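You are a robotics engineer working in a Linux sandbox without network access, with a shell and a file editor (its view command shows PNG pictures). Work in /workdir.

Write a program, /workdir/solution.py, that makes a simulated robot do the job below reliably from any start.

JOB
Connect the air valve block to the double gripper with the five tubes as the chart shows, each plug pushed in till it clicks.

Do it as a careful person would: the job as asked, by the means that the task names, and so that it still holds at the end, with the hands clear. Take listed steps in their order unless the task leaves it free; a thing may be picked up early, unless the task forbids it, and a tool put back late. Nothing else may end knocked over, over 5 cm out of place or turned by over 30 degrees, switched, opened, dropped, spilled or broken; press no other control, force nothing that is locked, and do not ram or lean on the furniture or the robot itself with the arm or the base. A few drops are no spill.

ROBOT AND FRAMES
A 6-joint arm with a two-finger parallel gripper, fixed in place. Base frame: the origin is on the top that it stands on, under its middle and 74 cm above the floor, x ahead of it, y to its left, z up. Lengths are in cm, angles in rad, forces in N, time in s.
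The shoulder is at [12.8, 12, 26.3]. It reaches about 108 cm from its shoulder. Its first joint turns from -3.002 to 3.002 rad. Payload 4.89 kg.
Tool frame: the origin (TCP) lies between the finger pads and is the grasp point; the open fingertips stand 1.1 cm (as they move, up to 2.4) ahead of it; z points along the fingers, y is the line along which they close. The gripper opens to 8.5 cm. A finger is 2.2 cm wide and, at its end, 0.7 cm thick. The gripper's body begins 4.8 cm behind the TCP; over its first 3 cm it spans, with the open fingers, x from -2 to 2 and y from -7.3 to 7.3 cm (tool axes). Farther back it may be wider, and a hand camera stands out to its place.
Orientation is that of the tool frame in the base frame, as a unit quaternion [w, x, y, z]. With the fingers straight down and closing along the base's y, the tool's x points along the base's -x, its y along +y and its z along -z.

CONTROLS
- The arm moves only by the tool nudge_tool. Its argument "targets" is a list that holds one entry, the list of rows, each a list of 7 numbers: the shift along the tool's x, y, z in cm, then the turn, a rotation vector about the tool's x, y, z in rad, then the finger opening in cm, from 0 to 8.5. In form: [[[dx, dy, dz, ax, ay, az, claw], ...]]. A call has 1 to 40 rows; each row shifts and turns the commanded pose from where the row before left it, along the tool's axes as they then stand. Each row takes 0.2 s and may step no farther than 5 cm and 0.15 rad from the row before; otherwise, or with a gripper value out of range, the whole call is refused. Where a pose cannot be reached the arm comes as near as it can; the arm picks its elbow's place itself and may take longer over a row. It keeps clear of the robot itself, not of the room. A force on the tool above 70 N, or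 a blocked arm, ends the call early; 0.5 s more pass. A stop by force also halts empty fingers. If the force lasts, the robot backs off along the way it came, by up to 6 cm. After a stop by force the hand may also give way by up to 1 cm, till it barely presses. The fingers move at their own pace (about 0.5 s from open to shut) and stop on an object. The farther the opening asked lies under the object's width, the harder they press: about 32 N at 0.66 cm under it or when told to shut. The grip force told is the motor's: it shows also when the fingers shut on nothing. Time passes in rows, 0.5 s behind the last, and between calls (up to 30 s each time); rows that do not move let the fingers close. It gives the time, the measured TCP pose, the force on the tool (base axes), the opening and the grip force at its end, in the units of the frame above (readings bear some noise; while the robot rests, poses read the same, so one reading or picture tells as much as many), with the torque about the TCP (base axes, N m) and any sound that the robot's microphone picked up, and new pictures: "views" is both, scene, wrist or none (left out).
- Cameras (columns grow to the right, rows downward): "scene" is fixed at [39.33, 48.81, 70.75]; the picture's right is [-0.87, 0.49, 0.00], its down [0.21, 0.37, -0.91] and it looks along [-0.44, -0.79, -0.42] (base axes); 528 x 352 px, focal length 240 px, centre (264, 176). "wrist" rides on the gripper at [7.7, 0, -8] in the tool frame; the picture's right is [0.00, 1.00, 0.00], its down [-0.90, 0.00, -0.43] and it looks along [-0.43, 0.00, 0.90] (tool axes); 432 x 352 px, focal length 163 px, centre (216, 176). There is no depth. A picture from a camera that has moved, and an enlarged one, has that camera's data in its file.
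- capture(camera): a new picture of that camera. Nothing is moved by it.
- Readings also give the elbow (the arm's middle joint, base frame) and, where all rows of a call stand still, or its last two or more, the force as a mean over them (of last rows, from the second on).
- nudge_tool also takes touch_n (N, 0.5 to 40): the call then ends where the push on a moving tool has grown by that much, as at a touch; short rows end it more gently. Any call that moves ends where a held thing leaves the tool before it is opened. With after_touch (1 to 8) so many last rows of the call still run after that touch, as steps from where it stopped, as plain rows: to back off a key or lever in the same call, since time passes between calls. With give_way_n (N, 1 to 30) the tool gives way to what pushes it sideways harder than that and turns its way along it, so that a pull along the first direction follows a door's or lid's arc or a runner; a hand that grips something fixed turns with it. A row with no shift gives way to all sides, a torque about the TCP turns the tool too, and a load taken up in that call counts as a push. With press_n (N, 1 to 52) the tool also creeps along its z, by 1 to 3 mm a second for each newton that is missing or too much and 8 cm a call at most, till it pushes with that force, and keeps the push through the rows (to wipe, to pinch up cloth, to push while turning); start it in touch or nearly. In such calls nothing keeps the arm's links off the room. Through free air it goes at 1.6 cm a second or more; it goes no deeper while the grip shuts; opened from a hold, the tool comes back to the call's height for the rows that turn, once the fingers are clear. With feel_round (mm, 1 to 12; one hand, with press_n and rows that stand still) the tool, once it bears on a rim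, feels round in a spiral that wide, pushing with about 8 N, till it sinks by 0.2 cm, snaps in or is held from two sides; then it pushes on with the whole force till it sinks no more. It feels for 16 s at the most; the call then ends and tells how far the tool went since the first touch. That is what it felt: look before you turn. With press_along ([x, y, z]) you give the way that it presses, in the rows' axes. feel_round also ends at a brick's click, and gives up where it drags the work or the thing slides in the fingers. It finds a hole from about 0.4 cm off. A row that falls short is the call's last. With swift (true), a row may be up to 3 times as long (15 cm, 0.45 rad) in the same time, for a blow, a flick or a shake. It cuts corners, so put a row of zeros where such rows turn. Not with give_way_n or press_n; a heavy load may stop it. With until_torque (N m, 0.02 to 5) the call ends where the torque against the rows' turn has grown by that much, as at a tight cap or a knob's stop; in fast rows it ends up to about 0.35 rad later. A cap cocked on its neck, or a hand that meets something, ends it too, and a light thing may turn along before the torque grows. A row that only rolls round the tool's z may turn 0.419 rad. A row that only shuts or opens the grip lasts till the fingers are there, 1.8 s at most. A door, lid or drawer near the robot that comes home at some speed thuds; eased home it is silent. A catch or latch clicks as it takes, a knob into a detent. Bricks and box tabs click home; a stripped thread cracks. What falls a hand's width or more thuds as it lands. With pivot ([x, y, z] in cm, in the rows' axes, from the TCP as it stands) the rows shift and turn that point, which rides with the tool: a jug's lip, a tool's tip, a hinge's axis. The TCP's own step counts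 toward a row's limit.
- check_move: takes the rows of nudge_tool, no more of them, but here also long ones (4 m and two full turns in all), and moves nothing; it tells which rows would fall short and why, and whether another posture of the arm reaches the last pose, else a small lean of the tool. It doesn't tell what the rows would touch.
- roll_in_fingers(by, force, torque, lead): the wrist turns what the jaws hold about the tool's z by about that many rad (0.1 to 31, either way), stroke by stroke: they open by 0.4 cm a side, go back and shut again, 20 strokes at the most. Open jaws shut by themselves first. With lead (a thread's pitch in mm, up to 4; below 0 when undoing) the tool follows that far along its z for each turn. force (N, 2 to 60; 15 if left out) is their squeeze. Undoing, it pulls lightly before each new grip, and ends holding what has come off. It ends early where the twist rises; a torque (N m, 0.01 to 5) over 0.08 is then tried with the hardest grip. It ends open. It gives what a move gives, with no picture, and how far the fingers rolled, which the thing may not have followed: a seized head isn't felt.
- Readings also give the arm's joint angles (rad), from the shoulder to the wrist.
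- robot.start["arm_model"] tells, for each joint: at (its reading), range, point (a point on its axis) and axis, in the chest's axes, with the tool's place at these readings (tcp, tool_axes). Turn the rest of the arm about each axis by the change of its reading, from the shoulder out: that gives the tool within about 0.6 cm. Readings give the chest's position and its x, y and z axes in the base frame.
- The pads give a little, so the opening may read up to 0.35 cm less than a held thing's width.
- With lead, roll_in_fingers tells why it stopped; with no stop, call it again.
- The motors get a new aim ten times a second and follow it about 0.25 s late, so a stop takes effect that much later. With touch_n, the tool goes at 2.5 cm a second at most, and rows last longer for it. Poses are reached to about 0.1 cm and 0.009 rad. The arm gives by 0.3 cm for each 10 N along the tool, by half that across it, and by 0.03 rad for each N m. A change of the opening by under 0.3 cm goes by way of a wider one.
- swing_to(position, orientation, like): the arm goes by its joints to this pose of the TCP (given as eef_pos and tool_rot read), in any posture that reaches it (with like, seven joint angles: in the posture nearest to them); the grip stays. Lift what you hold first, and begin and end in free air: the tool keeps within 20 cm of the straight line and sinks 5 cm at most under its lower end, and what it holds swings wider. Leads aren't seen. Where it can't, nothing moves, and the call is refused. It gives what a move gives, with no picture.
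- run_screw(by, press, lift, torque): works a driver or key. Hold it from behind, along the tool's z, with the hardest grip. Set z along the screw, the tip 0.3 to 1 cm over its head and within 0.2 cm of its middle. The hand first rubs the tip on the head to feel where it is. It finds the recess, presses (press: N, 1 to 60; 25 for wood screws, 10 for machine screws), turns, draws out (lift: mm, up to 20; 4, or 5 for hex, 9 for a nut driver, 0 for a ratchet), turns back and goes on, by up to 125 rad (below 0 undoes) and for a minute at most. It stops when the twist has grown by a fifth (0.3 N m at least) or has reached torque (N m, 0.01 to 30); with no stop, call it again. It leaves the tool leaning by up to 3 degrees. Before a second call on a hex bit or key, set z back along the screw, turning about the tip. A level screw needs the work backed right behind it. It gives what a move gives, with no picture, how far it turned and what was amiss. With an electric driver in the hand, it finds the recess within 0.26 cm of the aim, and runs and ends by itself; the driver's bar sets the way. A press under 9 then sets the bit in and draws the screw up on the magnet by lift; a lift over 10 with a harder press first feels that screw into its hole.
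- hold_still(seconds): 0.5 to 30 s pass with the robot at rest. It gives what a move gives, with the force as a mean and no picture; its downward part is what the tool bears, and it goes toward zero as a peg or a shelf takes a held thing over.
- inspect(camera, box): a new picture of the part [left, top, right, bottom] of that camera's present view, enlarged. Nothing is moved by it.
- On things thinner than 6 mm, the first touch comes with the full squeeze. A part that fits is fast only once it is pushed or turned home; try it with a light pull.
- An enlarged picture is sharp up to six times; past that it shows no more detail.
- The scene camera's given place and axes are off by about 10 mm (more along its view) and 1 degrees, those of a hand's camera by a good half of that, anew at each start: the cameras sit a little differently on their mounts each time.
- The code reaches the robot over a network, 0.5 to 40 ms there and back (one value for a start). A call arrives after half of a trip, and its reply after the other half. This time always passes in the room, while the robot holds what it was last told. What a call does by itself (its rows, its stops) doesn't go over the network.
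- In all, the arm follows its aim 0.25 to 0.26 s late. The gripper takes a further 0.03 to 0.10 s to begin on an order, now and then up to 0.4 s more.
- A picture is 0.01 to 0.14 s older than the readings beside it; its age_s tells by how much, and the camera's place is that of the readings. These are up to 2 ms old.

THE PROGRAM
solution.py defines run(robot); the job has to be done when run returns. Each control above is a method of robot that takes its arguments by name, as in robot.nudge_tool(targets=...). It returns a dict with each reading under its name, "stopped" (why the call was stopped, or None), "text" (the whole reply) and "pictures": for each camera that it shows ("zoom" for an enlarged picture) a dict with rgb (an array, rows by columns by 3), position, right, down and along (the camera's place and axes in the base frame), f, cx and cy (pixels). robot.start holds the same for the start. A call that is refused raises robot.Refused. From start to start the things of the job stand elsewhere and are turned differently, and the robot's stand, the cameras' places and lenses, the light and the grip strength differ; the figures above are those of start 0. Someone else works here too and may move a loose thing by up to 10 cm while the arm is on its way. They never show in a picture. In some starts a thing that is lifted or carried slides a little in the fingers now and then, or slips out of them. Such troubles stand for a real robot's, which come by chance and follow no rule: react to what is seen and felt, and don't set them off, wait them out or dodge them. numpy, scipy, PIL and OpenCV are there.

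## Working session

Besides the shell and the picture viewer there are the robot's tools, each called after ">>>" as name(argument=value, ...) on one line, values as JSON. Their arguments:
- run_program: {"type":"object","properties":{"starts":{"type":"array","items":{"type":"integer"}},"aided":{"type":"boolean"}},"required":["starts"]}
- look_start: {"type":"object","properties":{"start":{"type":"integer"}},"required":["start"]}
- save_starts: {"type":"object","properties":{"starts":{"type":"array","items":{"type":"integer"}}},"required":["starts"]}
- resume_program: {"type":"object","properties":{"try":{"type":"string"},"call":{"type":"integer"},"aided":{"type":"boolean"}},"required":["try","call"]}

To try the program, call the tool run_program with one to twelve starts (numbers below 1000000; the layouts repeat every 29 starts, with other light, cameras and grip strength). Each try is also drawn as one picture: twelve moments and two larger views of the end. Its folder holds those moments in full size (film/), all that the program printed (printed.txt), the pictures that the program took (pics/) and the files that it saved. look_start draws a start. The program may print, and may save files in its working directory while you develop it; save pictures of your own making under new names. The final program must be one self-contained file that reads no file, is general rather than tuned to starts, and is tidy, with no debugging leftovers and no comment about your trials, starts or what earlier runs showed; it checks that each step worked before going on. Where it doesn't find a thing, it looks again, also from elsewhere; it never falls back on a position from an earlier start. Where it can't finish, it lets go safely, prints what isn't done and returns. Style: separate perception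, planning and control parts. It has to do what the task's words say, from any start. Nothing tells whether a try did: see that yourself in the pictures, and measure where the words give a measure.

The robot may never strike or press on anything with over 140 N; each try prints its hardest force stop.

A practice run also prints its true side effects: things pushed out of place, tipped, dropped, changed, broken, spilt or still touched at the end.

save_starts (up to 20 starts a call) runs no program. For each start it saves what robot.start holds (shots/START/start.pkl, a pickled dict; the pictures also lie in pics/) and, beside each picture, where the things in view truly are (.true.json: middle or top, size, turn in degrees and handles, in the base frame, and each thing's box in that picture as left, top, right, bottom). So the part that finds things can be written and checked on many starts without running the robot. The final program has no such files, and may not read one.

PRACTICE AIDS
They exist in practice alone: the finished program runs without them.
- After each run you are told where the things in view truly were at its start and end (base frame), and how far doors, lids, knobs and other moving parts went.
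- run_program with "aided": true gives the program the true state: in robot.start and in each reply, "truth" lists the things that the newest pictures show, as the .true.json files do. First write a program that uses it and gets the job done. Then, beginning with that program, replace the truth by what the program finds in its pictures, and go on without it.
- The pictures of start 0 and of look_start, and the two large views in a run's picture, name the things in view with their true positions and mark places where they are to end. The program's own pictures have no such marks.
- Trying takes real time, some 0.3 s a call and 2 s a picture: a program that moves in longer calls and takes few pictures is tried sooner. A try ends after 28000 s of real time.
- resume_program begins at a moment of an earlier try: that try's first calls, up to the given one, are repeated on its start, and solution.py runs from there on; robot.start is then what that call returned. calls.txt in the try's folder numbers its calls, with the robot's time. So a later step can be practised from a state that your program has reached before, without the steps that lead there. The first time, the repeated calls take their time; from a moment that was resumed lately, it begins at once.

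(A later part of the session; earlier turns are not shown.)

```bash
cd /workdir && cat src/e_plan.py
```

```text
@dataclass(eq=False)
class End:
    """One end of a tube, and the port that it belongs in."""
    colour: str
    block: Block
    port: np.ndarray
    name: str
    other: "End" = field(default=None, repr=False)
    plug: Plug = None
    seated: bool = False
    misses: int = 0     # failed tries since the plug was last moved
    turns: int = 0      # all tries
    pinched: list = field(default_factory=list)     # where the tube has been pinched
    failed: list = field(default_factory=list)      # grips that have failed since the plug was last moved

    @property
    def anchor(self):
        return self.other.port if self.other.seated else None


@dataclass(frozen=True)
class Grip:
    """A way to take a lying plug."""
    side: int       # 1: the camera is over the stem, -1: over the tube
    rake: float     # how far the fingers point the way of the stem
    place: float    # where on the plug the middle of the fingertips lies
    roll: float     # how far the hand is tilted about the plug's axis
    depth: float    # how far the fingertips reach past the plug's axis
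    opening: float

    @property
    def width(self):
        return 2 * (BODY_RADIUS if abs(self.place) < BODY_HALF else STEM_RADIUS)

    @property
    def style(self):
        return self.side, self.rake, self.place, self.roll

    def held(self, colour):
        """The plug in the tool frame."""
        sine, cosine = np.sin(self.rake), np.cos(self.rake)
        forward, down = np.array([self.side * cosine, 0, sine]), np.array([-self.side * sine, 0, cosine])
        return Plug(colour, tip_reach(0) * UP - self.place * forward + (FINGER_HALF * abs(sine) - self.depth) * down, forward)

    def pose(self, plug):
        yaw = bearing(plug.axis) + (np.pi if self.side > 0 else 0.0)
        return pose_placing(self.held(plug.colour).centre, plug.centre, yaw, self.side * self.rake, self.roll)

    def hindrance(self, ahead, aside, tall):
        """How many of these points round the plug, of these heights, the fingers would meet."""
        rake, half = abs(self.rake), FINGER_HALF * np.cos(self.rake)
        from_heel = np.copysign(1, self.rake) * (ahead - self.place) + half
        rise = np.maximum(from_heel * np.tan(rake), -from_heel / np.tan(rake + 0.1))
        sag = self.side * aside * np.tan(self.roll)
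        underside = BODY_RADIUS - self.depth + np.maximum(rise - 0.05, 0) - sag
        reach = (self.opening / 2 + FINGER_THICK) * np.cos(self.roll) + 0.03 + (sag > 0) * tall * abs(np.tan(self.roll))
        brushed = 0.2 * (self.opening < self.width + 0.5)       # round things give way to a finger that only grazes them
        if self.width < 1 and self.depth < 0.25:                # fingers that stay this high may press a tube down
            tall = np.where(tall < 1, 2 * TUBE_RADIUS, tall)
        return np.sum((from_heel < 2 * half + 0.1) & (np.abs(aside) < reach - brushed) & (underside < tall))


def make_grips(styles, tilts, openings):
    """Grips for each side, rake and place, with each size of roll, either way, and its depth."""
    return [Grip(*style, roll, depth, opening) for size, depth in tilts for roll in sorted({size, -size})
            for opening in openings for style in styles]


def both_sides(*styles):
    return [(side, *style) for style in styles for side in (-1, 1)]


TILTS = [(0, 0.55), (0.1, 0.42), (0.2, 0.33), (0, 0.24), (0.3, 0.26)]
DOCKING_GRIPS = make_grips([(-1, 0.25, -0.15), (1, 0.62, 0.05), (1, 0.72, 0.1), (-1, 0.45, -0.1)], TILTS, (2.6, 2.0, 1.7))
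BODY_STYLES = both_sides(*[(rake, 0) for rake in (0, 0.25, -0.25, 0.38, 0.5, -0.5)])
NECK_STYLES = both_sides((0, 2.5), (0, -2.42), (0.25, 2.65), (-0.25, -2.55))    # by the stem or the collar
MOVING_GRIPS = (make_grips(BODY_STYLES, TILTS, (2.6, 2.0, 1.7))
                + make_grips(NECK_STYLES, [(0, 0.4), (0, 0.22), (0.2, 0.3), (0.4, 0.2)], (1.5, 1.05))
                + make_grips(both_sides((0, 0), (0.2, -0.3), (-0.2, 0.3), (0.35, -0.1)), [(0.4, 0.16)], (2.0, 1.7)))


def drawn_back(pose, distance):
    """A grasping pose drawn back from the table, the way that its fingers are tilted."""
    roll = pose[..., 5:]
    return shifted(pose, distance * (np.cos(roll) * UP - np.sin(roll) * heading(pose[..., 3] + np.pi / 2)))


def level_pose(held, place, direction, like, roll=0.0):
    """The pose, with a yaw near that of 'like', that holds a plug level with its middle at a place."""
    side = np.sign(held.axis[0])
    yaw = like[..., 3] + wrap(bearing(direction) + (np.pi if side > 0 else 0.0) - like[..., 3])
    return pose_placing(held.centre, place, yaw, side * np.arctan2(held.axis[2], abs(held.axis[0])), roll)


def docking_pose(held, end, gap, like):
    """The pose that holds a plug square to its port, with its tip a gap in front of it."""
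    return level_pose(held, end.port + (gap + STEM_TIP) * end.block.out, -end.block.out, like)


class Planner:
    """Chooses what to do next, where to take hold, and where to lay things down."""

    def __init__(self, cell, work, ends):
        self.cell, self.work, self.ends = cell, work, ends

    def along(self, point):
        return self.work.local(point)[..., 1]

    def assign(self, survey):
        """Gives each unseated end its plug: the left plug of a tube goes to the left port."""
        for end in self.ends:
            end.plug = None
        for colour in COLOURS:
            ends = [end for end in self.ends if end.colour == colour and not end.seated]
            ends.sort(key=lambda end: self.along(end.port))
            plugs = [plug for plug in survey.plugs(colour) if self.lies_loose(plug, survey)][:len(ends)]
            if len(plugs) == 1:
                ends = [min(ends, key=lambda end: np.linalg.norm(end.port - plugs[0].centre))]
            for end, plug in zip(ends, sorted(plugs, key=lambda plug: self.along(plug.centre))):
                end.plug = plug

    def lies_loose(self, plug, survey):
        """Whether what looks like a lying plug is one, and neither a part of a block nor a plug in its port."""
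        places = (end.block.local(plug.centre) for end in self.ends)
        if any(out < 0.3 and abs(along) < BLOCK_HALF + 3 for out, along, _ in places):
            return False
        sight = unit(survey.eyes[survey.cells(plug.centre)] - plug.centre)
        return not any(np.linalg.norm(np.cross(end.port + 1.5 * end.block.out - plug.centre, sight)) < 1.8
                       for end in self.ends if end.seated and plug.colour in (end.colour, "black"))

    def overhang(self, end, points):
        """How likely it is that this end's tube, once plugged in, arches over each of the points."""
        out = self.work.local(points)[..., 0]
        inward = (self.along(points) - self.along(end.port)) * np.sign(self.along(end.other.port) - self.along(end.port))
        arch = (inward > -3.5) & (inward < 3.5 + 0.25 * out)
        bow = (inward > 0) & (np.abs(self.along(points)) < 22) & (out > 14)
        return np.maximum(arch, 0.4 * bow)

    def next_step(self, survey, end):
        """Whether to 'connect' an end, to 'move' its plug first, or to 'drag' it clear by its tube."""
        if end.plug and end.misses < 2 and self.grasp(survey, end, DOCKING_GRIPS):
            return "connect"
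        if end.plug and end.misses % 4 < 3 and self.grasp(survey, end, MOVING_GRIPS):
            return "move"
        return "drag"

    def crowds(self, survey, end, other):
        """Whether an end's tube lies close to another end's plug, not far from its own."""
        near = np.linalg.norm(survey.places([end.colour]) - other.plug.centre, axis=1) < 2.8
        apart = np.linalg.norm(end.plug.centre - other.plug.centre)
        return end.colour != other.colour and near.sum() > 0.3 * survey.scale ** 2 and apart < 22

    def may_fall(self, survey, end):
        """Whether an end's tube reaches the table's edge, and this end would be the one to slide off."""
        points = survey.tube(end.colour)[0]
        at_edge = (self.work.local(points)[:, 0] > 15) & (survey.inland[survey.cells(points)] < 1.0)
        limit = 3.0 if end.other.seated else survey.inland[survey.cells(end.other.plug.centre)] if end.other.plug else np.inf
        return at_edge.sum() >= 3 and survey.inland[survey.cells(end.plug.centre)] <= limit

    def choose(self, survey):
        """The next end to work on, and the step to take.

        Plugs that lie in front of the ports come first, since the connected tubes will arch over them."""
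        steps = {end: self.next_step(survey, end) for end in self.ends if not end.seated}
        lying = [end for end in steps if end.plug]
        stuck = [end for end in lying if steps[end] == "drag"]
        all_tied = all(end.other.seated for end in steps)
        options = []
        for end, step in steps.items():
            cost = 3.0 * end.misses + 0.7 * end.turns
            if end.plug is None:
                options.append((cost + 25, end, step))
                continue
            offside = abs(self.along(end.plug.centre))
            in_the_way = end.turns < 2 and any(self.crowds(survey, end, other) for other in stuck)
            urgent = offside < 28 or in_the_way
            cost += 0.02 * offside + 10 * (not urgent) - 12 * self.may_fall(survey, end)
            if step == "connect":
                covers = sum(self.overhang(end, other.plug.centre) for other in lying if other is not end)
                closes_early = end.other.seated and not all_tied
                options.append((cost + 1 + 6 * covers + 1.5 * closes_early, end, step))
                if in_the_way or (urgent and end.turns == 0):
                    options.append((cost + (2.8 if in_the_way else 6), end, "move"))
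            else:
                options.append((cost + 2 * (not urgent) + 3.5 * (step == "drag"), end, step))
        return min(options, key=lambda option: option[0])[1:]

    def tube_top(self, colour, points):
        """How high a tube's top lies at these points: it rises towards its plugs."""
        nearest = np.full(len(points), np.inf)
        for end in self.ends:
            if end.plug and end.colour == colour:
                nearest = np.minimum(nearest, np.linalg.norm(points - end.plug.centre, axis=1))
        return np.interp(nearest, (3, 14), (BODY_RADIUS + TUBE_RADIUS, 2.4 * TUBE_RADIUS))

    def obstacles(self, survey, end):
        """What lies round an end's plug: how far ahead and aside, and how tall."""
        plug, parts = end.plug, []
        for colour in COLOURS:
            if colour != end.colour:
                places = survey.places([colour])
                ahead, aside = ((places - plug.centre) @ np.array([plug.axis, plug.across]).T).T
                covers = np.sum((np.abs(ahead) < 1.0) & (np.abs(aside) < 0.4)) > 0.12 * survey.scale ** 2
                beside = covers | (np.abs(aside) > (0.95 if colour == "black" else 0.75))
                tall = np.maximum(self.tube_top(colour, places), covers * 2 * (BODY_RADIUS + TUBE_RADIUS))
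                parts.append((ahead[beside], aside[beside], tall[beside]))
        for other in self.ends:
            if other.plug and other is not end:
                ahead, aside = ((other.plug.footprint() - plug.centre) @ np.array([plug.axis, plug.across]).T).T
                parts.append((ahead, aside, np.full(len(ahead), 2 * BODY_RADIUS)))
        obstacles = np.concatenate(parts, axis=1)
        return obstacles[:, np.hypot(*obstacles[:2]) < 6]

    def grasp(self, survey, end, grips):
        """The first of these grips that is free for an end's plug, with its pose; None if there is none."""
        obstacles = self.obstacles(survey, end)
        free = (grip for grip in grips if grip.style not in end.failed and grip.hindrance(*obstacles) <= 0.06 * survey.scale ** 2)
        for grip in free:
            pose = self.cell.kinematics.unwind(grip.pose(end.plug))
            if self.room_to_take(grip, pose) > 0.15 and (grips is not DOCKING_GRIPS or self.can_dock(end, grip, pose)):
                return grip, pose
        return None

    def room(self, stages, opening):
        """The least room for the arm over these stages, each a pose or an array of poses."""
        return self.cell.margin(np.reshape(stages, (-1, 6)), opening).reshape(len(stages), -1).min(0)

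    def room_to_take(self, grip, pose):
        return self.room([drawn_back(pose, distance) for distance in (0, 2, 4.5, 7)], grip.opening)

    def can_dock(self, end, grip, pose):
        return self.room([docking_pose(grip.held(end.colour), end, gap, pose) for gap in (-1.4, 4)], grip.opening) > 0.15

    def lying_cost(self, survey, end, centres, axes):
        """How badly an end's plug would lie at each of these places; 100 or more where it must not lie."""
        clearance = survey.clearance([colour for colour in COLOURS if colour != end.colour])
        room = np.min([clearance[survey.cells(centres + ahead * axes)] + spare
                       for ahead, spare in ((-1.3, 0), (0, 0), (1, 0), (2.6, 1))], axis=0)
        inland = survey.inland[survey.cells(centres)]
        cost = 3 * np.maximum(2.4 - room, 0) ** 2 + 0.5 * np.maximum(6 - inland, 0) + 100 * (inland < 3)
        cost += 2 * np.max([self.overhang(other, centres) for other in self.ends if other is not end], axis=0)
        cost += 0.25 * np.maximum(26 - np.abs(self.along(centres)), 0)
        trail = centres[:, None] - np.arange(3, 14, 2)[:, None] * axes[:, None]
        for other in self.ends:
            if other.plug and other.colour != end.colour:
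                cost += 0.8 * np.maximum(3.0 - np.linalg.norm(trail - other.plug.centre, axis=2).min(1), 0) ** 2
        if end.other.seated:
            cost += 100 * (np.linalg.norm(centres - end.anchor - 6 * self.work.out, axis=1) > TUBE_LENGTH - 7)
        elif end.other.plug:
            pull = np.maximum(np.linalg.norm(centres - end.other.plug.centre, axis=1) - TUBE_LENGTH - 3, 0)
            cost += 0.1 * pull + 0.3 * np.maximum(26 - abs(self.along(end.other.plug.centre)) + pull, 0)
        return cost

    def laying_pose(self, survey, end, held, pose):
        """Where to lay down the plug that the hand holds at this pose, so that it can be taken to its port."""
        outward = np.sign(self.along(end.port) - self.along(end.other.port))
        out, along = combinations(np.arange(4, 22, 0.5), np.arange(-12, 44, 1.5))
        centres = self.work.point(out, outward * along, BODY_RADIUS)
        axes = np.tile(outward * self.work.along, (len(centres), 1))
        way = self.work.local(centres) - self.work.local(held.in_base(pose).centre)
        cost = self.lying_cost(survey, end, centres, axes) + np.abs(way) @ (0.2, 0.08, 0) + 5 * (np.hypot(*way.T[:2]) < 1.5)
        goals = np.array([level_pose(held, centres, axes, pose, roll) for roll in (0, pose[5])])
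        free = np.array([self.room([poses, drawn_back(poses, 6)], 2.6) > 0.5 for poses in goals])
        cost += 1.0 * ~free[0] + 100 * ~free.any(0)
        best = np.argsort(cost)[:200]
        cost = cost[best] + self.docking_cost(end, centres[best], self.work.angle + outward * np.pi / 2)
        if cost.min() >= 100:
            raise Failure(f"there is no place to lay the plug for {end.name}")
        place = best[cost.argmin()]
        return goals[free[:, place].argmax(), place]

    def docking_cost(self, end, centres, angle):
        """How awkward it is to take a plug from each of these places to its port, even if it springs round a little."""
        costs = np.full((2, len(centres)), 10.0)
        for cost, spring in zip(costs, (-0.2, 0.2)):
            plugs = Plug(end.colour, centres, np.tile(heading(angle + spring), (len(centres), 1)))
            for grip in (grip for grip in DOCKING_GRIPS if grip.opening > 2 and grip.rake in (0.25, 0.62) and grip.depth > 0.25):
                poses = self.cell.kinematics.unwind(grip.pose(plugs))
                usable = (self.room_to_take(grip, poses) > 0.8) & self.can_dock(end, grip, poses)
                cost[usable] = np.minimum(cost[usable], 10 * grip.roll ** 2)
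        return costs.sum(0)

    def pinch(self, survey, end):
        """A pose that pinches the tube near an end, and the way from there to that end."""
        points, bearings = survey.tube(end.colour)
        far_end = end.other.plug.centre if end.other.plug else end.other.port
        if len(points) < 10:
            raise Failure(f"the {end.colour} tube is not seen")
        from_far_end = np.linalg.norm(points - far_end, axis=1)
        tail = end.plug.centre if end.plug else points[np.argsort(from_far_end)[-3]]
        length = np.linalg.norm(points - tail, axis=1)
        lying = (from_far_end > 18) | (length < 10) | (not end.other.seated)
        n, skew, flip, lean = combinations(np.flatnonzero(lying & (length > 3.5) & (length < 48)),
                                           (0, 0.3, -0.3, 0.6, -0.6), (0, np.pi), (0, 0.15, -0.15, 0.3, -0.3, 0.45, -0.45))
        if not len(n):
            raise Failure(f"the {end.colour} tube is not seen near its end")
        yaw = bearings[n] + skew + flip
        clearance = survey.clearance([colour for colour in COLOURS if colour != end.colour])
        room = np.min([clearance[survey.cells(points[n] + ahead * heading(yaw) + aside * heading(yaw + np.pi / 2))]
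                       for ahead in (-0.8, 0, 0.8) for aside in np.linspace(-1.4, 1.4, 7)], axis=0)
        cost = 0.15 * length[n] + 6 * (length[n] > STIFF_LENGTH) + 2 * np.abs(skew) + 3 * np.abs(lean)
        cost += 8 * np.maximum(0.6 - room, 0)
        cost += 3 * np.any([np.linalg.norm(points[n] - tried, axis=1) < 2 for tried in [tail, *end.pinched]], axis=0)
        corner = np.column_stack([-np.clip(4 * lean, -0.7, 0.7), 0 * lean, np.full(len(n), tip_reach(0))])
        lowest = 0.07 + (FINGER_HALF - np.abs(corner[:, 0])) * np.abs(np.sin(lean))
        poses = self.cell.kinematics.unwind(pose_placing(corner, points[n] + np.outer(lowest - TUBE_RADIUS, UP), yaw, lean))
        room = self.room([poses, shifted(poses, 4 * UP)], PINCH_OPENING)
        cost += 2 * np.maximum(0.8 - room, 0) + 100 * (room < 0.05)
        if not np.any(cost < 100):
            raise Failure(f"the {end.colour} tube cannot be reached")
        best = cost.argmin()
        return poses[best], points[n[best]], (tail - points[n[best]]) * [1, 1, 0]

    def drag_goal(self, survey, end, pose, point, lever):
        """Where to lay a pinched tube, so that the plug at the end of the lever comes to lie clear."""
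        length = np.linalg.norm(lever)
        if end.plug and length <= STIFF_LENGTH:
            axis = heading(pose[3]) * np.sign(heading(pose[3]) @ lever)
            held = Plug(end.colour, point + length * axis + (BODY_RADIUS - TUBE_RADIUS) * UP, axis).in_tool(pose)
            return self.laying_pose(survey, end, held, pose)

        # From farther off, the plug is towed straight towards the fingers.
        places = self.work.point(*combinations(np.arange(6, 15.5, 1.0), self.along(point) + np.arange(-21, 22, 1.5)), TUBE_RADIUS)
        back = point + lever - places
        apart = np.linalg.norm(back, axis=1)
        axes = back / apart[:, None]
        plugs = places + length * axes
        cost = 0.3 * self.lying_cost(survey, end, plugs, axes) + np.maximum(7 - self.work.local(plugs)[:, 0], 0)
        cost += 0.1 * np.linalg.norm(places - point, axis=1) + 2 * np.maximum(length + (6 if end.plug else 12) - apart, 0)
        turn = np.clip(wrap(bearing(axes) - bearing(lever)), -0.4, 0.4)
        goals = pose_placing((point - pose[:3]) @ tool_axes(pose), places + 0.3 * UP, pose[3] + turn, pose[4])
        cost += 100 * (self.room([goals, shifted(goals, 6 * UP)], PINCH_OPENING) < 0.5)
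        if end.other.seated:
            cost += 100 * (np.linalg.norm(places - end.anchor, axis=1) > TUBE_LENGTH - length - 2)
        if cost.min() >= 100:
            raise Failure(f"there is no way to draw the {end.colour} tube clear")
        return goals[cost.argmin()]
```

```bash
cd /workdir && cat src/g_job.py
```

```text
def frame_between(left, right):
    return Frame((left.origin + right.origin) / 2, bearing(right.origin - left.origin) - np.pi / 2)


class Scout:
    """Takes the camera to where it can see what is asked for."""

    def __init__(self, arm):
        self.arm, self.cell = arm, arm.cell
        self.work = None

    def look_from_above(self, frame, out, along, height, reach):
        """A view of the table round a place, this far in 'out' and 'along'; None if the camera cannot get there."""
        target = frame.point(out, along, 0)
        for offset, turn in itertools.product(((0, 0), (5, 0), (5, -8 * np.sign(along))), (np.pi, np.pi / 2, -np.pi / 2)):
            if self.arm.aim(frame.point(out + offset[0], along + offset[1], height), target, facing=frame.angle + turn):
                corners = combinations((out - reach[0], out + reach[0]), (along - reach[1], along + reach[1]))
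                return self.arm.look(frame.point(*corners, 0))
        return None

    def wide_views(self):
        """Yields views of the surroundings: the scene camera's, then more and more of the hand's as it turns on the spot."""
        arm, views = self.arm, []
        yield arm.tiles("scene", (0, 1))
        above = shifted(arm.commanded * [1, 1, 1, 1, 0, 0], max(44 - arm.position[2], 0) * UP)
        for turn in np.pi / 3 * np.array([0, 1, 2, -1, -2, 3]):
            if arm.travel(self.cell.kinematics.unwind(above + [0, 0, 0, turn, 0, 0])):
                views += arm.tiles("wrist", (0,))
                yield views

    def find_tubes(self):
        """Finds the tubes and looks at them from above.  Returns a guess of the work's frame."""
        base = self.cell.kinematics.base
        self.cell.set_unexplored()
        for views in self.wide_views():
            guess = frame_from_tubes(Survey(views, self.cell.stand, (-110, 110), (-110, 110), [], scale=5, gain=2.0), base)
            if guess:
                views = filter(None, [self.look_from_above(guess, 11, along, 48, (22, 28)) for along in (18, -18)])
                guess = frame_from_tubes(Survey(views, guess, (-25, 45), (-60, 60), [], scale=6, gain=1.5), base)
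            if guess:
                return guess
        raise Failure("the tubes are not found")

    def find_blocks(self, guess):
        """The two blocks from left to right, roughly placed."""
        self.cell.set_guess(guess)
        blocks = []
        for along, out, height in ((-15, 27, 25), (15, 27, 25), (0, 30, 28), (-28, 24, 27), (28, 24, 27),
                                   (-12, 22, 28), (12, 22, 28)):
            if self.arm.aim(guess.point(out, 0.7 * along, height), guess.point(0, along, PORT_HEIGHT), sides=(-1, 1)):
                view = self.arm.look(guess.point(0, [along - 19, along + 19], PORT_HEIGHT))
                for block in map(block_at, rows_of_ports(view, guess)):
                    if all(np.linalg.norm(block.origin - known.origin) > 1.5 * BLOCK_HALF for known in blocks):
                        blocks.append(block)
            if len(blocks) == 2:
                return sorted(blocks, key=lambda block: block.origin @ guess.along)
        raise Failure("the two blocks are not found")

    def measure_blocks(self, blocks):
        """Measures the blocks and the camera's mount from several sides.  Returns the valve block, then the gripper's."""
        self.cell.set_blocks(frame_between(*blocks), blocks, [VALVES + DOUBLE_GRIPPER] * 2)
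        pictures = []
        for offset in (0, 0, 0), (2, -3, 2), (3, 3, -1):
            for n, side, eye in (0, 1, (14, 7, 19)), (1, 1, (13, -8, 17)), (1, -1, (17, 4, 19)), (0, -1, (12, -3, 15)):
                block = blocks[n]
                if self.arm.aim(block.point(*np.add(eye, offset)), block.point(0, 0, PORT_HEIGHT), sides=(side,)):
                    pictures.append(self.arm.look(block.point(0, *combinations((-11.5, 11.5), (2, 9)))).picture)
            fitted, mount, errors = adjust(pictures, blocks)
            ink = [lettering([View(picture, mount) for picture in pictures], block) for block in fitted]
            if sum(len(misfit) >= 8 and misfit.max() < 0.07 for misfit in errors) >= 4 and min(ink) < 0.1 < max(ink) - 0.05:
                self.arm.mount, self.work = mount, frame_between(*fitted)
                return fitted if ink[0] < ink[1] else fitted[::-1]
        raise Failure("the ports cannot be measured")

    def read_chart(self):
        """The colours of the valve block's ports and of the gripper's ports, once two views agree on them."""
        readings = []
        for eye, target, half in ((-15, -18, 28), (-8, -18, 28), (-22, -22, 21), (-12, -14, 21), (-18, -18, 21),
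                                  (10, 15, 28), (0, 15, 28), (-25, -40, 28), (-15, -40, 28)):
            if self.arm.aim(self.work.point(14, eye, 34), self.work.point(-25, target, 13)):
                view = self.arm.look(self.work.point(-25, *combinations((target - half, target + half), (-5, 27))))
                reading = read_chart(view, self.work)
                if reading and reading in readings:
                    return reading
                readings.append(reading)
        raise Failure("the chart cannot be read")

    def explore(self):
        """Finds the blocks and reads the chart.  Returns the tubes' ends."""
        valves, gripper = self.measure_blocks(self.find_blocks(self.find_tubes()))
        self.cell.set_blocks(self.work, [valves, gripper], [VALVES, DOUBLE_GRIPPER])
        valve_colours, gripper_colours = self.read_chart()
        ends = []
        for colour in COLOURS:
            first, second = valve_colours.index(colour), gripper_colours.index(colour)
            pair = (End(colour, valves, valves.ports()[first], f"port {first + 1} of the valve block"),
                    End(colour, gripper, gripper.ports()[second], f"port {second + 1} of the gripper"))
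            pair[0].other, pair[1].other = pair[1], pair[0]
            ends += pair
        return ends

    def survey(self, out=11, alongs=(-32, 0, 32), views=()):
        """Maps the table from a row of places, beginning on the side where the hand is, and from earlier views."""
        alongs = sorted(alongs, reverse=bool(self.work.local(self.arm.position)[1] > 0))
        views = [*views, *(self.look_from_above(self.work, out, along, 32, (15, 19)) for along in alongs)]
        return Survey(filter(None, views), self.work, (-10, 27), (-54, 54), self.cell.hiding)

    def look_closely(self, end):
        """Measures an end's plug from nearby.  Returns a map of what lies round it."""
        out, along, _ = self.work.local(end.plug.centre)
        view = self.look_from_above(self.work, out, along, 20, (6, 7))
        if view is None:
            raise Failure(f"the {end.colour} plug cannot be looked at")
        survey = Survey([view], self.work, (out - 7, out + 7), (along - 7, along + 7), self.cell.hiding, scale=14)
        plugs = survey.plugs(end.colour)
        if not plugs:
            raise Failure(f"the {end.colour} plug is not where it was seen")
        plug = min(plugs, key=lambda plug: np.linalg.norm(plug.centre - end.plug.centre))
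        end.plug, support = fit_plug(view, plug, [0.35 * plug.axis, 0.3 * plug.across], [0.2 * plug.across])
        if support < 0.3:
            raise Failure(f"the {end.colour} plug is not clearly seen")
        return survey

    def empty_ports(self, ends):
        """Looks at both blocks.  Returns the ends whose ports show no plug."""
        empty = []
        for block in ends[0].block, ends[1].block:
            if not any(self.arm.aim(block.point(*eye), block.point(0, 0, PORT_HEIGHT)) for eye in ((15, 0, 24), (19, 0, 28))):
                raise Failure("the ports cannot be looked at")
            view = self.arm.look(block.point(0, *combinations((-11.5, 11.5), (0, 9))))
            empty += [end for end in ends if end.block is block and not shows_plug(view, block, end.port)]
        return empty


class Fitter:
    """Takes plugs and tubes in hand, lays them down and pushes plugs home."""

    def __init__(self, arm, scout, planner):
        self.arm, self.cell, self.scout, self.planner = arm, arm.cell, scout, planner
        self.taken_at = None

    def holds(self, width=2 * BODY_RADIUS):
        return self.arm.opening == 0 and abs(self.arm.width - width) < 0.3

    def let_go(self, opening=2.4, height=5.0):
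        """Opens the fingers a little and draws them out, back along their length and then up."""
        arm = self.arm
        self.cell.set_load()
        arm.grip(opening)
        back = shifted(arm.commanded, -2.5 * arm.axes[:, 2])
        arm.move(back, drawn_back(back, height), step=1.5)

    def close_on(self, pose, opening):
        """Comes down on a thing that lies on the table and shuts the fingers."""
        arm, above = self.arm, 1.8
        arm.go(drawn_back(pose, 7), opening)
        if arm.lower(drawn_back(pose, above)) < 0.5:
            arm.settle(drawn_back(pose, above))
            free = arm.force[2]
            if arm.lower(drawn_back(arm.commanded, -above)) < 0.6 and arm.force[2] - free < 2.5:
                arm.settle(pose)
            if arm.position[2] - pose[2] < 0.22:
                arm.grip(0)
                self.taken_at = pose
                return
        arm.move(drawn_back(arm.commanded, 6), step=1.5)
        raise Failure("the fingers have met something on the way down")

    def take(self, end, *kinds):
        """Takes an end's plug with a grip of the first kind that is free.  Returns the grip and the plug in the tool frame."""
        around = self.scout.look_closely(end)
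        choice = next(filter(None, (self.planner.grasp(around, end, grips) for grips in kinds)), None)
        if choice is None:
            raise Failure(f"the {end.colour} plug does not lie free")
        grip, pose = choice
        end.failed.append(grip.style)
        self.close_on(pose, grip.opening)
        if not self.holds(grip.width):
            self.let_go(grip.opening)
            raise Failure(f"the fingers have not shut on the {end.colour} plug")
        held = grip.held(end.colour)
        self.cell.set_load(held, end.anchor, TUBE_LENGTH + 3)
        return grip, held

    def carry(self, goal, height):
        """Lifts what the fingers hold to a height, then takes it to a pose."""
        arm = self.arm
        arm.move(drawn_back(arm.commanded, 0.4), rest=1)
        rise = height + tip_reach(0) - arm.commanded[2]
        if rise > 0 and not arm.move(drawn_back(arm.commanded, rise), rest=1, touch_n=SNAG_FORCE):
            raise Failure("lifting was cut short")
        if arm.width < 0.1:
            raise Failure("the fingers have lost their hold")
        arm.go(goal, touch_n=SNAG_FORCE)

    def put_down(self, goal):
        """Lays what the fingers hold on the table at a pose, and lets go."""
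        self.cell.set_load()
        self.arm.lower(shifted(goal, 0.1 * UP), 5)
        self.let_go()

    def recover(self):
        """Empties the hand after a failed step: what it still holds goes back to where it was taken."""
        arm = self.arm
        self.cell.set_load()
        if arm.opening == 0 and arm.width > 0.1:
            with contextlib.suppress(Failure):
                arm.go(drawn_back(self.taken_at, 4), touch_n=SNAG_FORCE)
                self.put_down(self.taken_at)
        if arm.opening == 0:
            self.let_go()

    def lay_aside(self, end, held, survey):
        goal = self.planner.laying_pose(survey, end, held, self.arm.commanded)
        self.carry(drawn_back(goal, 6), 6)
        self.put_down(goal)
        end.failed.clear()

    def move(self, end, survey):
        """Lays an end's plug where it can be taken to its port."""
        self.lay_aside(end, self.take(end, MOVING_GRIPS)[1], survey)

    def drag(self, end, survey):
        """Draws a plug that cannot be taken into the open, by its tube."""
        pose, point, lever = self.planner.pinch(survey, end)
        end.pinched.append(point)
        goal = self.planner.drag_goal(survey, end, pose, point, lever)
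        self.close_on(pose, PINCH_OPENING)
        self.cell.set_load(None, end.anchor, TUBE_LENGTH + 3 - np.linalg.norm(lever))
        if not 0.1 < self.arm.width < 1.0:
            self.let_go(PINCH_OPENING)
            raise Failure(f"the fingers have not shut on the {end.colour} tube")
        self.carry(drawn_back(goal, 5), 5)
        self.put_down(goal)
        end.failed.clear()

    def connect(self, end, survey):
        """Takes an end's plug to its port and pushes it home; if it does not lie well for that, lays it anew."""
        arm = self.arm
        grip, held = self.take(end, DOCKING_GRIPS, MOVING_GRIPS)
        if grip not in DOCKING_GRIPS:
            return self.lay_aside(end, held, survey)
        self.carry(shifted(docking_pose(held, end, 3, arm.commanded), 4 * UP), 8)
        self.cell.set_load()
        if not self.push_home(end, held):
            arm.move(docking_pose(held, end, 3, arm.commanded), step=0.5, touch_n=25)
            if not self.holds():
                raise Failure(f"the {end.colour} plug has left the fingers")
            if self.gap(end, held) > -0.5:
                self.lay_aside(end, held, survey)
                raise Failure(f"the plug has not clicked into {end.name}")
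        end.seated = True
        self.let_go(2.5)

    def gap(self, end, held):
        """How far the tip of the held plug is in front of its port."""
        return (held.in_base(self.arm.pose).tip - end.port) @ end.block.out

    def push_home(self, end, held):
        """Pushes the held plug into its port.  True once it has clicked and stands a light pull."""
        arm, out = self.arm, end.block.out
        ready = docking_pose(held, end, 0.7, arm.commanded)
        if not arm.move(docking_pose(held, end, 2.5, arm.commanded), ready, step=0.8, rest=2, touch_n=8):
            return False
        arm.settle(ready, 0.04)
        slack = arm.force @ out
        arm.shift(-1.5 * out, step=0.15, rest=2, touch_n=12)
        if self.gap(end, held) > -0.45:
            arm.feel_for_hole(held.axis, 0.6)
        clicked = arm.heard("snap", "click")
        while not clicked and self.holds() and arm.force @ out - slack < 28 and self.gap(end, held) > -2.6:
            arm.shift(-0.25 * out, rest=2)
            clicked = arm.heard("snap", "click")
        return clicked and self.stands_pull(end, held, slack)

    def stands_pull(self, end, held, slack):
        """Pulls lightly at a plug in its port, then eases off.  True if it has stayed."""
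        arm, out, seated = self.arm, end.block.out, self.gap(end, held)
        while self.gap(end, held) < seated + 0.6:
            pull = slack - arm.force @ out
            if pull > 6.5:
                arm.shift(-pull / ARM_STIFFNESS * out, rest=1)
                return True
            arm.shift(max(8 - pull, 3) / ARM_STIFFNESS * out, rest=3)
        return False


class Job:
    """Works through the ends, one step after each survey of the table."""

    MOST_STEPS, MOST_MISSES = 45, 8

    def __init__(self, robot):
        self.arm = Arm(robot, Workcell(robot.start))
        self.scout = Scout(self.arm)
        self.ends = self.scout.explore()
        self.planner = Planner(self.arm.cell, self.scout.work, self.ends)
        self.fitter = Fitter(self.arm, self.scout, self.planner)

    def open_ends(self):
        return [end for end in self.ends if not end.seated]

    def step(self):
        """Takes the next step.  True once all plugs are seen to sit in their ports."""
        if not self.open_ends():
            for end in self.scout.empty_ports(self.ends):
                end.seated = False
            return not self.open_ends()
        self.arm.cell.set_seated([end for end in self.ends if end.seated])
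        survey = self.scout.survey()
        self.planner.assign(survey)
        if not all(end.plug for end in self.open_ends()):
            survey = self.scout.survey(0, (-36, 36), survey.views)
            self.planner.assign(survey)
        end, step = self.planner.choose(survey)
        end.turns += 1
        end.misses += 1
        getattr(self.fitter, step)(end, survey)
        end.misses = 0
        return False

    def work(self):
        """Steps on till the job is done or hopeless.  The hand ends empty and clear of the work."""
        for _ in range(self.MOST_STEPS):
            try:
                if self.step():
                    return
            except Failure as failure:
                print(f"Trying again: {failure}.")
                self.fitter.recover()
            if min((end.misses for end in self.open_ends()), default=0) >= self.MOST_MISSES:
                break
        self.scout.look_from_above(self.scout.work, 11, 0, 36, (15, 19))


def run(robot):
    try:
        job = Job(robot)
    except Failure as failure:
        print(f"No tube is connected: {failure}.")
        return
    with contextlib.suppress(Failure):
        job.work()
    for end in job.open_ends():
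        print(f"Not done: the {end.colour} tube is not connected to {end.name}.")
    if not job.open_ends():
        print("All five tubes are connected.")
```

```bash
cd /workdir && cat src/a_head.py src/f_arm.py; cat dev/t45.py dev/common.py dev/t44.py dev/mk.sh; ls runs | tail -30
```

```text
"""Connects the valve block to the double gripper with five tubes, as the chart shows.

Lengths are in cm, angles in rad, forces in N.  A pose of the hand is the vector
(x, y, z, yaw, lean, roll); with all three angles at zero the fingers point straight down.
"""
import contextlib
import functools
import itertools
from dataclasses import dataclass, field

import cv2
import numpy as np
from scipy import ndimage
from scipy.optimize import least_squares
from scipy.spatial.transform import Rotation

COLOURS = ("red", "green", "blue", "yellow", "black")
UP = np.array([0.0, 0.0, 1.0])

# The parts.  Places on a plug are measured from the middle of its body, towards the stem.
BODY_RADIUS, BODY_HALF = 0.67, 1.2
STEM_RADIUS, STEM_TIP = 0.3, 2.6
COLLAR_RADIUS, COLLAR_END = 0.4, -1.7
TUBE_RADIUS, TUBE_LENGTH = 0.2, 58.0
STIFF_LENGTH = 9.0      # so short a piece of tube carries its plug along as if it were rigid
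PORT_PITCH, PORT_HEIGHT = 4.2, 4.75
BLOCK_HALF, BLOCK_DEPTH, BLOCK_HEIGHT = 10.7, 6.2, 8.2

# What stands on the blocks, as boxes in a block's frame.
VALVES = [((-BLOCK_DEPTH, -10, 0), (-2.35, 10, 14.5))]
DOUBLE_GRIPPER = [((-BLOCK_DEPTH, -6.5, 0), (-2.35, 6.5, 19)),
                  ((-5.2, -8, 16), (-3.2, -4.6, 21.8)), ((-5.2, 4.6, 16), (-3.2, 8, 21.8))]

# The hand.
FINGER_HALF, FINGER_THICK = 1.1, 0.75
WIDE_OPEN, PINCH_OPENING = 8.5, 2.0
ARM_STIFFNESS = 40.0    # N for each cm that the commanded pose lies beyond a contact
SNAG_FORCE = 14.0       # a pull this strong ends a move with something in the hand


class Failure(Exception):
    """A step did not work."""


# ----------------------------------------------------------------------------- geometry

def unit(vector):
    return np.asarray(vector, float) / np.linalg.norm(vector)


def heading(angle):
    return np.stack([np.cos(angle), np.sin(angle), np.zeros_like(angle, float)], -1)


def bearing(vector):
    return np.arctan2(np.asarray(vector)[..., 1], np.asarray(vector)[..., 0])


def wrap(angle):
    return (angle + np.pi) % (2 * np.pi) - np.pi


def tool_axes(pose):
    """The tool's axes, as columns, for one pose or an array of poses."""
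    pose = np.asarray(pose, float)
    angles = np.stack([pose[..., 3], pose[..., 5], pose[..., 4] + np.pi], -1)
    return Rotation.from_euler("ZXY", angles).as_matrix()


def pose_of(position, axes):
    yaw, roll, lean = Rotation.from_matrix(axes).as_euler("ZXY")
    return np.array([*position, yaw, wrap(lean - np.pi), roll])


def pose_placing(point_in_tool, place, yaw, lean=0.0, roll=0.0):
    """The pose, or array of poses, with these angles that brings a point of the tool to a place."""
    pose = np.stack(np.broadcast_arrays(0.0, 0.0, 0.0, yaw, lean, roll), -1)
    pose[..., :3] = place - np.einsum("...ij,...j->...i", tool_axes(pose), point_in_tool)
    return pose


def shifted(pose, offset):
    return np.concatenate([pose[..., :3] + offset, pose[..., 3:]], -1)


def combinations(*choices):
    """Flat arrays that together run through all combinations of these choices."""
    return [values.ravel() for values in np.meshgrid(*choices)]


def interpolate(start, end, step, turn):
    """Poses from just after start up to end, in even steps of at most this size."""
    change = end - start
    count = max(np.linalg.norm(change[:3]) / step, np.abs(change[3:]).sum() / turn)
    count = max(1, int(np.ceil(count)))
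    return start + np.outer(np.arange(1, count + 1) / count, change)


def tip_reach(opening):
    """How far the fingertips stand ahead of the TCP at this opening."""
    return 2.42 - 0.025 * max(opening - 1.2, 0.0) ** 2


@dataclass
class Frame:
    """A level frame: 'out' points away from the ports, 'along' to the right when facing them."""
    origin: np.ndarray
    angle: float

    def out(self):
        return heading(self.angle)

    def along(self):
        return heading(self.angle + np.pi / 2)

    def axes(self):
        return np.column_stack([self.out, self.along, UP])

    def point(self, out, along, height):
        return self.origin + np.stack(np.broadcast_arrays(out, along, height), -1) @ self.axes.T

    def local(self, points):
        return (points - self.origin) @ self.axes


@dataclass
class Block(Frame):
    """A block with five ports; the origin lies on the table under the middle port."""
    port_height: float = PORT_HEIGHT

    def ports(self):
        return self.point(0.0, PORT_PITCH * np.arange(-2, 3), self.port_height)


# ----------------------------------------------------------------------------- control

class Arm:
    """Moves the hand through poses and keeps track of the commanded and the measured one."""

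    def __init__(self, robot, cell):
        self.robot, self.cell = robot, cell
        self.opening = WIDE_OPEN
        self.mount = np.zeros(6)
        self.read(robot.start)
        self.commanded = self.pose.copy()

    def call(self, control, **arguments):
        try:
            return getattr(self.robot, control)(**arguments)
        except self.robot.Refused as refusal:
            raise Failure(f"the robot has refused a call: {refusal}") from refusal

    def read(self, reply):
        self.reply = reply
        w, x, y, z = reply["tool_rot"]
        self.axes = Rotation.from_quat([x, y, z, w]).as_matrix()
        self.pose = self.cell.kinematics.unwind(pose_of(reply["eef_pos"], self.axes))
        self.position = self.pose[:3]
        self.force = np.array(reply.get("mean force", reply["force"]), float)
        self.width = reply["grip_width"]

    def distance_to(self, pose):
        return np.linalg.norm(self.position - pose[:3])

    def heard(self, *sounds):
        return any(line.startswith("heard") and sound in line for line in self.reply["text"].splitlines() for sound in sounds)

    def move(self, *stops, opening=None, step=3.0, turn=0.13, rest=0, **options):
        """Goes through the poses on straight lines.  True if the move was made in full."""
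        self.opening = self.opening if opening is None else float(opening)
        stops = [self.commanded, *stops]
        path = np.concatenate([[stops[0]]] + [interpolate(a, b, step, turn) for a, b in zip(stops, stops[1:])])
        path = np.concatenate([path] + [path[-1:]] * rest)
        for first in range(0, len(path) - 1, 40):
            part = path[first:first + 41]
            axes = tool_axes(part)
            shifts = np.einsum("nji,nj->ni", axes[:-1], np.diff(part[:, :3], axis=0))
            turns = Rotation.from_matrix(axes[:-1].transpose(0, 2, 1) @ axes[1:]).as_rotvec()
            rows = np.column_stack([shifts, turns, np.full(len(shifts), self.opening)])
            self.read(self.call("nudge_tool", targets=[rows.tolist()], **options))
            if self.reply["stopped"] or "out of reach" in self.reply["text"]:
                self.commanded = self.pose.copy()
                return False
            self.commanded = part[-1].copy()
        return True

    def shift(self, offset, **options):
        return self.move(shifted(self.commanded, offset), **options)

    def settle(self, goal, tolerance=0.06):
        """Corrects the commanded pose till the fingertips are where this pose has them."""
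        tips = np.array([0, 0, tip_reach(0)])
        for _ in range(3):
            error = goal[:3] + tool_axes(goal) @ tips - self.position - self.axes @ tips
            if np.linalg.norm(error) < tolerance:
                break
            self.move(shifted(self.commanded, error), rest=1)

    def grip(self, opening):
        self.move(self.commanded, opening=opening)

    def travel(self, goal, opening=None, **options):
        """Goes to a pose by a free route.  False if there is none, or if the arm falls short."""
        route = self.cell.route(self.commanded, goal, max(self.width, opening or 0))
        if route is None:
            return False
        arrived = self.move(*route, opening=opening, rest=1, **options)
        if arrived and self.distance_to(goal) > 0.25:
            self.read(self.call("hold_still", seconds=0.5))
            if self.distance_to(goal) > 0.25:
                self.commanded = self.pose.copy()
                arrived = self.distance_to(goal) < 1.5 and self.move(goal, rest=2, **options)
        if self.reply["stopped"]:
            raise Failure("a move was " + self.reply["stopped"])
        return arrived and self.distance_to(goal) < 0.8

    def go(self, goal, opening=None, **options):
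        if not self.travel(goal, opening, **options):
            raise Failure("there is no free way for the arm")

    def aim(self, eye, target, **options):
        """Brings the camera to 'eye', looking at a target.  False if that cannot be done."""
        return any(self.travel(pose, WIDE_OPEN) for pose in self.cell.view_poses(eye, target, **options))

    def lower(self, goal, force=7.0):
        """Comes down gently to a pose.  Returns how far above it the hand has met something."""
        self.move(goal, step=0.4, rest=1, touch_n=force)
        return self.position[2] - goal[2]

    def feel_for_hole(self, direction, width):
        """Presses lightly along a direction of the tool and feels round in a spiral of this width."""
        self.read(self.call("nudge_tool", targets=[[[0, 0, 0, 0, 0, 0, self.opening]] * 3], press_n=9,
                            press_along=direction.tolist(), feel_round=10 * width))
        self.commanded = self.pose.copy()

    def camera(self):
        """The wrist camera as it stands now, without a picture."""
        first = self.robot.start["pictures"]["wrist"]
        w, x, y, z = self.robot.start["tool_rot"]
        turn = self.axes @ Rotation.from_quat([x, y, z, w]).as_matrix().T
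        now = {name: turn @ first[name] for name in ("right", "down", "along")}
        return View({**first, **now, "position": self.position + self.axes @ self.cell.eye_in_tool}, self.mount)

    def look(self, points, most=6.0):
        """A picture of the wrist camera, enlarged as far as these points allow."""
        camera = self.camera()
        pixels = np.clip(camera.pixel(np.reshape(points, (-1, 3))), 0, camera.size)
        low, high = pixels.min(0), pixels.max(0)
        size = camera.size * min(1.0, max(((high - low) / camera.size).max(), 1 / most))
        corner = np.clip((low + high - size) / 2, 0, camera.size - size)
        return self.enlarge("wrist", (*corner, *np.minimum(np.ceil(corner + size), camera.size)))

    def enlarge(self, camera, box):
        picture = self.call("inspect", camera=camera, box=[int(edge) for edge in box])["pictures"]["zoom"]
        return View(picture, self.mount) if camera == "wrist" else View(picture, on_hand=False)

    def tiles(self, camera, rows):
        """Enlarged, overlapping pictures of the left and right half of these rows (0: upper, 1: lower) of a camera's view."""
        size = np.array(self.robot.start["pictures"][camera]["rgb"].shape[1::-1])
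        corners = 0.45 * np.array(list(itertools.product((0, 1), rows)))
        return [self.enlarge(camera, (*corner * size, *(corner + 0.55) * size)) for corner in corners]
from common import *
ims=[]
a=sys.argv[1:]
for run,n in zip(a[::2],a[1::2]):
    D,V,S,P=step(run,int(n));P.assign(S);w=P.work;im=ortho(V,w,7)
    for p in w.local(S.tube('blue')[0]): cv2.circle(im,(int((p[1]+54)*7),int((p[0]+6)*7)),1,(255,0,255),-1)
    e=cv2.resize((S.inland>0).astype(np.uint8),None,fx=.7,fy=.7)[28:];C,_=cv2.findContours(e,cv2.RETR_LIST,cv2.CHAIN_APPROX_NONE);cv2.drawContours(im,C,-1,(255,255,255),1)
    cv2.putText(im,run+' '+n+str([e.name for e in P.ends if e.plug and P.may_fall(S,e)]),(5,20),0,.5,(255,0,255),2);ims.append(im)
tile(ims,2)
import sys,pickle,time,glob;sys.path.insert(0,'/workdir/dev')
from lib import *
from PIL import Image
np.set_printoptions(precision=2,suppress=True,linewidth=200)
def load(k):
    D=pickle.load(open(f'/workdir/data/{k}.pkl','rb'))
    blocks=[Block(*b) for b in D['blocks']]
    work=Frame((blocks[0].origin+blocks[1].origin)/2,bearing(blocks[1].origin-blocks[0].origin)-np.pi/2)
    return D,blocks,work
def tile(ims,cols,out='/workdir/dev/o.png'):
    ims=[np.clip(i,0,255).astype(np.uint8) for i in ims]
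    ims=[np.stack([i]*3,-1) if i.ndim==2 else i for i in ims]
    h=max(i.shape[0] for i in ims);w=max(i.shape[1] for i in ims)
    S=np.zeros((h*((len(ims)+cols-1)//cols),w*cols,3),np.uint8)
    for k,i in enumerate(ims): S[k//cols*h:k//cols*h+i.shape[0],k%cols*w:k%cols*w+i.shape[1]]=i
    Image.fromarray(S).save(out)
def draw(view,plug,im=None,col=(0,255,255)):
    im=view.rgb.copy() if im is None else im
    F=plug_axes(plug.centre,plug.axis,view.eye);P,_=plug_outline(F@(view.eye-plug.centre))
    for u in view.pixel(plug.centre+P@F): cv2.circle(im,tuple(int(q) for q in np.round((u-.5)*4)),4,col,-1,shift=2)
    return im
def loadpic(f):
    import json
    j=json.load(open(f.replace('.png','.json')));j['rgb']=np.array(Image.open(f).convert('RGB'));return j
def drawbox(v,im,frame,low,high,col=(255,0,255)):
    C=np.array(list(itertools.product(*zip(low,high))),float)
    for a,b in itertools.combinations(C,2):
        if (a!=b).sum()==1:
            P=frame.point(*(a+np.linspace(0,1,20)[:,None]*(b-a)).T);P=P[(P-v.eye)@v.axes[:,2]>1]
            if len(P)>1: cv2.polylines(im,[np.clip(v.pixel(P),-3000,3000).astype(np.int32)],False,col,1)
def why(cell,pose,opening):
    poses=np.atleast_2d(pose);j,slack,links,lr=cell.kinematics.solve(poses);sp=hand_spheres(opening)
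    hand=poses[:,None,:3]+np.einsum("nij,kj->nki",tool_axes(poses),sp[:,:3])
    h=(cell.distance(hand)-sp[:,3])[0];l=(cell.distance(links[:,7:])-lr[7:])[0]-1-1.6*(np.arange(7,29)<17)
    return 'margin %.2f hand %.2f@%s link %.2f@%d slack %.2f q %s'%(cell.margin(pose,opening)[0],h.min(),sp[h.argmin()],l.min(),l.argmin()+7,slack[0],j[0])
def setup(k):
    D,blocks,work=load(k);cell=Workcell(D['start']);cell.set_blocks(work,blocks,[VALVES,DOUBLE_GRIPPER]);return D,blocks,work,cell
CHART={'blue':(0,1),'red':(1,0),'green':(2,4),'yellow':(3,2),'black':(4,3)}
def mkends(blocks):
    ends=[]
    for c,ns in CHART.items():
        pair=[End(c,b,b.ports()[n],f'{c}{k}') for k,(b,n) in enumerate(zip(blocks,ns))];pair[0].other,pair[1].other=pair[1],pair[0];ends+=pair
    return ends
PAL=dict(red=(255,0,0),green=(0,200,0),blue=(0,80,255),yellow=(255,255,0),black=(0,0,0))
def paint(S):
    M=np.where(S.seen[...,None],np.where(S.inland[...,None]>0,200,140),100)*np.ones(3)
    for c in COLOURS: M=M+(np.array(PAL[c])-M)*S.shares[c][...,None]
    return M.astype(np.uint8).copy()
def arrow(M,S,a,b,col=(255,0,255),w=2):
    r,q=S.cells(np.array([a,b]));cv2.arrowedLine(M,(q[0],r[0]),(q[1],r[1]),col,w)

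def step(run,n):
    D=pickle.load(open(glob.glob(f'/workdir/runs/{run}/**/s%02d.pkl'%n,recursive=True)[0],'rb'));E=D['ends']
    blocks=[Block(*E[0]['block']),Block(*E[1]['block'])];work=frame_between(*blocks);cell=Workcell(D['start']);cell.set_blocks(work,blocks,[VALVES,DOUBLE_GRIPPER])
    ends=[End(e['colour'],blocks[i%2],e['port'],e['name'],seated=e['seated'],misses=e['misses'],turns=e['turns'],pinched=e['pinched'],failed=e.get('failed',[])) for i,e in enumerate(E)]
    for i,e in enumerate(ends): e.other=ends[i^1]
    V=[View(p,D['mount']) for p in D['pics']];cell.set_seated([e for e in ends if e.seated]);S=Survey(V,work,(-10,27),(-54,54),cell.hiding);P=Planner(cell,work,ends)
    return D,V,S,P
def ortho(V,work,sc=7,outs=(-6,30)):
    g=work.point(*np.meshgrid(np.arange(*outs,1/sc),np.arange(-54,54,1/sc),indexing='ij'),.4);im=np.zeros((*g.shape[:2],3));near=np.full(g.shape[:2],1e9)
    for v in V:
        d=np.where(v.sees(g)&(v.sample(g,v.unhidden([]))>.99),np.linalg.norm(g-v.eye,axis=2),1e10);b=d<near;im[b]=v.sample(g)[b];near[b]=d[b]
    return im.astype(np.uint8)
from common import *
import re,os
from multiprocessing import Pool
cv2.setNumThreads(1)
def state(run,n,colour):
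    D,V,S,P=step(run,n);P.assign(S);w=P.work
    pts=S.tube(colour)[0];L=w.local(pts)
    col=S.inland[:,540];edge=np.median([-10+np.max(np.flatnonzero(S.inland[:,c]>0))/10 for c in (300,420,540,660,780)])
    return P,w,edge,L
def one(run):
    t=open(f'/workdir/runs/{run}/trace.txt').read();out=[];seated=set()
    for part in t.split('== step ')[1:]:
        m=re.match(r'(\d+) \[.*?\] ([a-z]+)(\d) @\[(.*?)\] \S+ connect',part)
        if not m or 'push_home  -> True' not in part: continue
        n,c,k=int(m.group(1)),m.group(2),int(m.group(3));first=c not in seated;seated.add(c)
        if not first or float(m.group(4).split()[0])<13 or not os.path.exists(f'/workdir/runs/{run}/s%02d.pkl'%(n+1)): continue
        P,w,edge,L=state(run,n,c);e=P.ends[2*COLOURS.index(c)+k];o=e.other
        if not o.plug or not e.plug: continue
        sur=TUBE_LENGTH-8.3-np.linalg.norm((e.port+13*w.out-o.plug.centre)[:2])
        P2,_,_,L2=state(run,n+1,c);o2=P2.ends[2*COLOURS.index(c)+1-k]
        out.append((run,n,c+str(k),edge,*w.local(e.plug.centre)[:2],*w.local(o.plug.centre)[:2],np.percentile(L[:,0],97),sur,np.percentile(L2[:,0],97) if len(L2) else np.nan,*(w.local(o2.plug.centre)[:2] if o2.plug else (np.nan,np.nan))))
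    return out
if __name__=='__main__':
    runs=[r.split('/')[-1] for r in sorted(glob.glob('/workdir/runs/02[2357]_*')) if os.path.exists(r+'/calls.txt') and os.path.exists(r+'/trace.txt')]
    A=sum(Pool(2).map(one,runs),[]);pickle.dump(A,open('/workdir/data/first.pkl','wb'));print(len(A))
#!/bin/sh
cd /workdir; cat src/*.py > dev/lib.py; cat dev/lib.py $1 > solution.py; python3 -m py_compile solution.py
023_start75
023_start90
024_start71
025_start100
025_start102
025_start87
025_start88
025_start89
025_start91
025_start92
025_start93
025_start94
025_start95
025_start96
025_start97
026_start116
026_start123
026_start129
026_start20
026_start21
026_start22
026_start23
026_start24
026_start25
026_start26
026_start27
026_start28
027_start22
027_start28
027_start87
```

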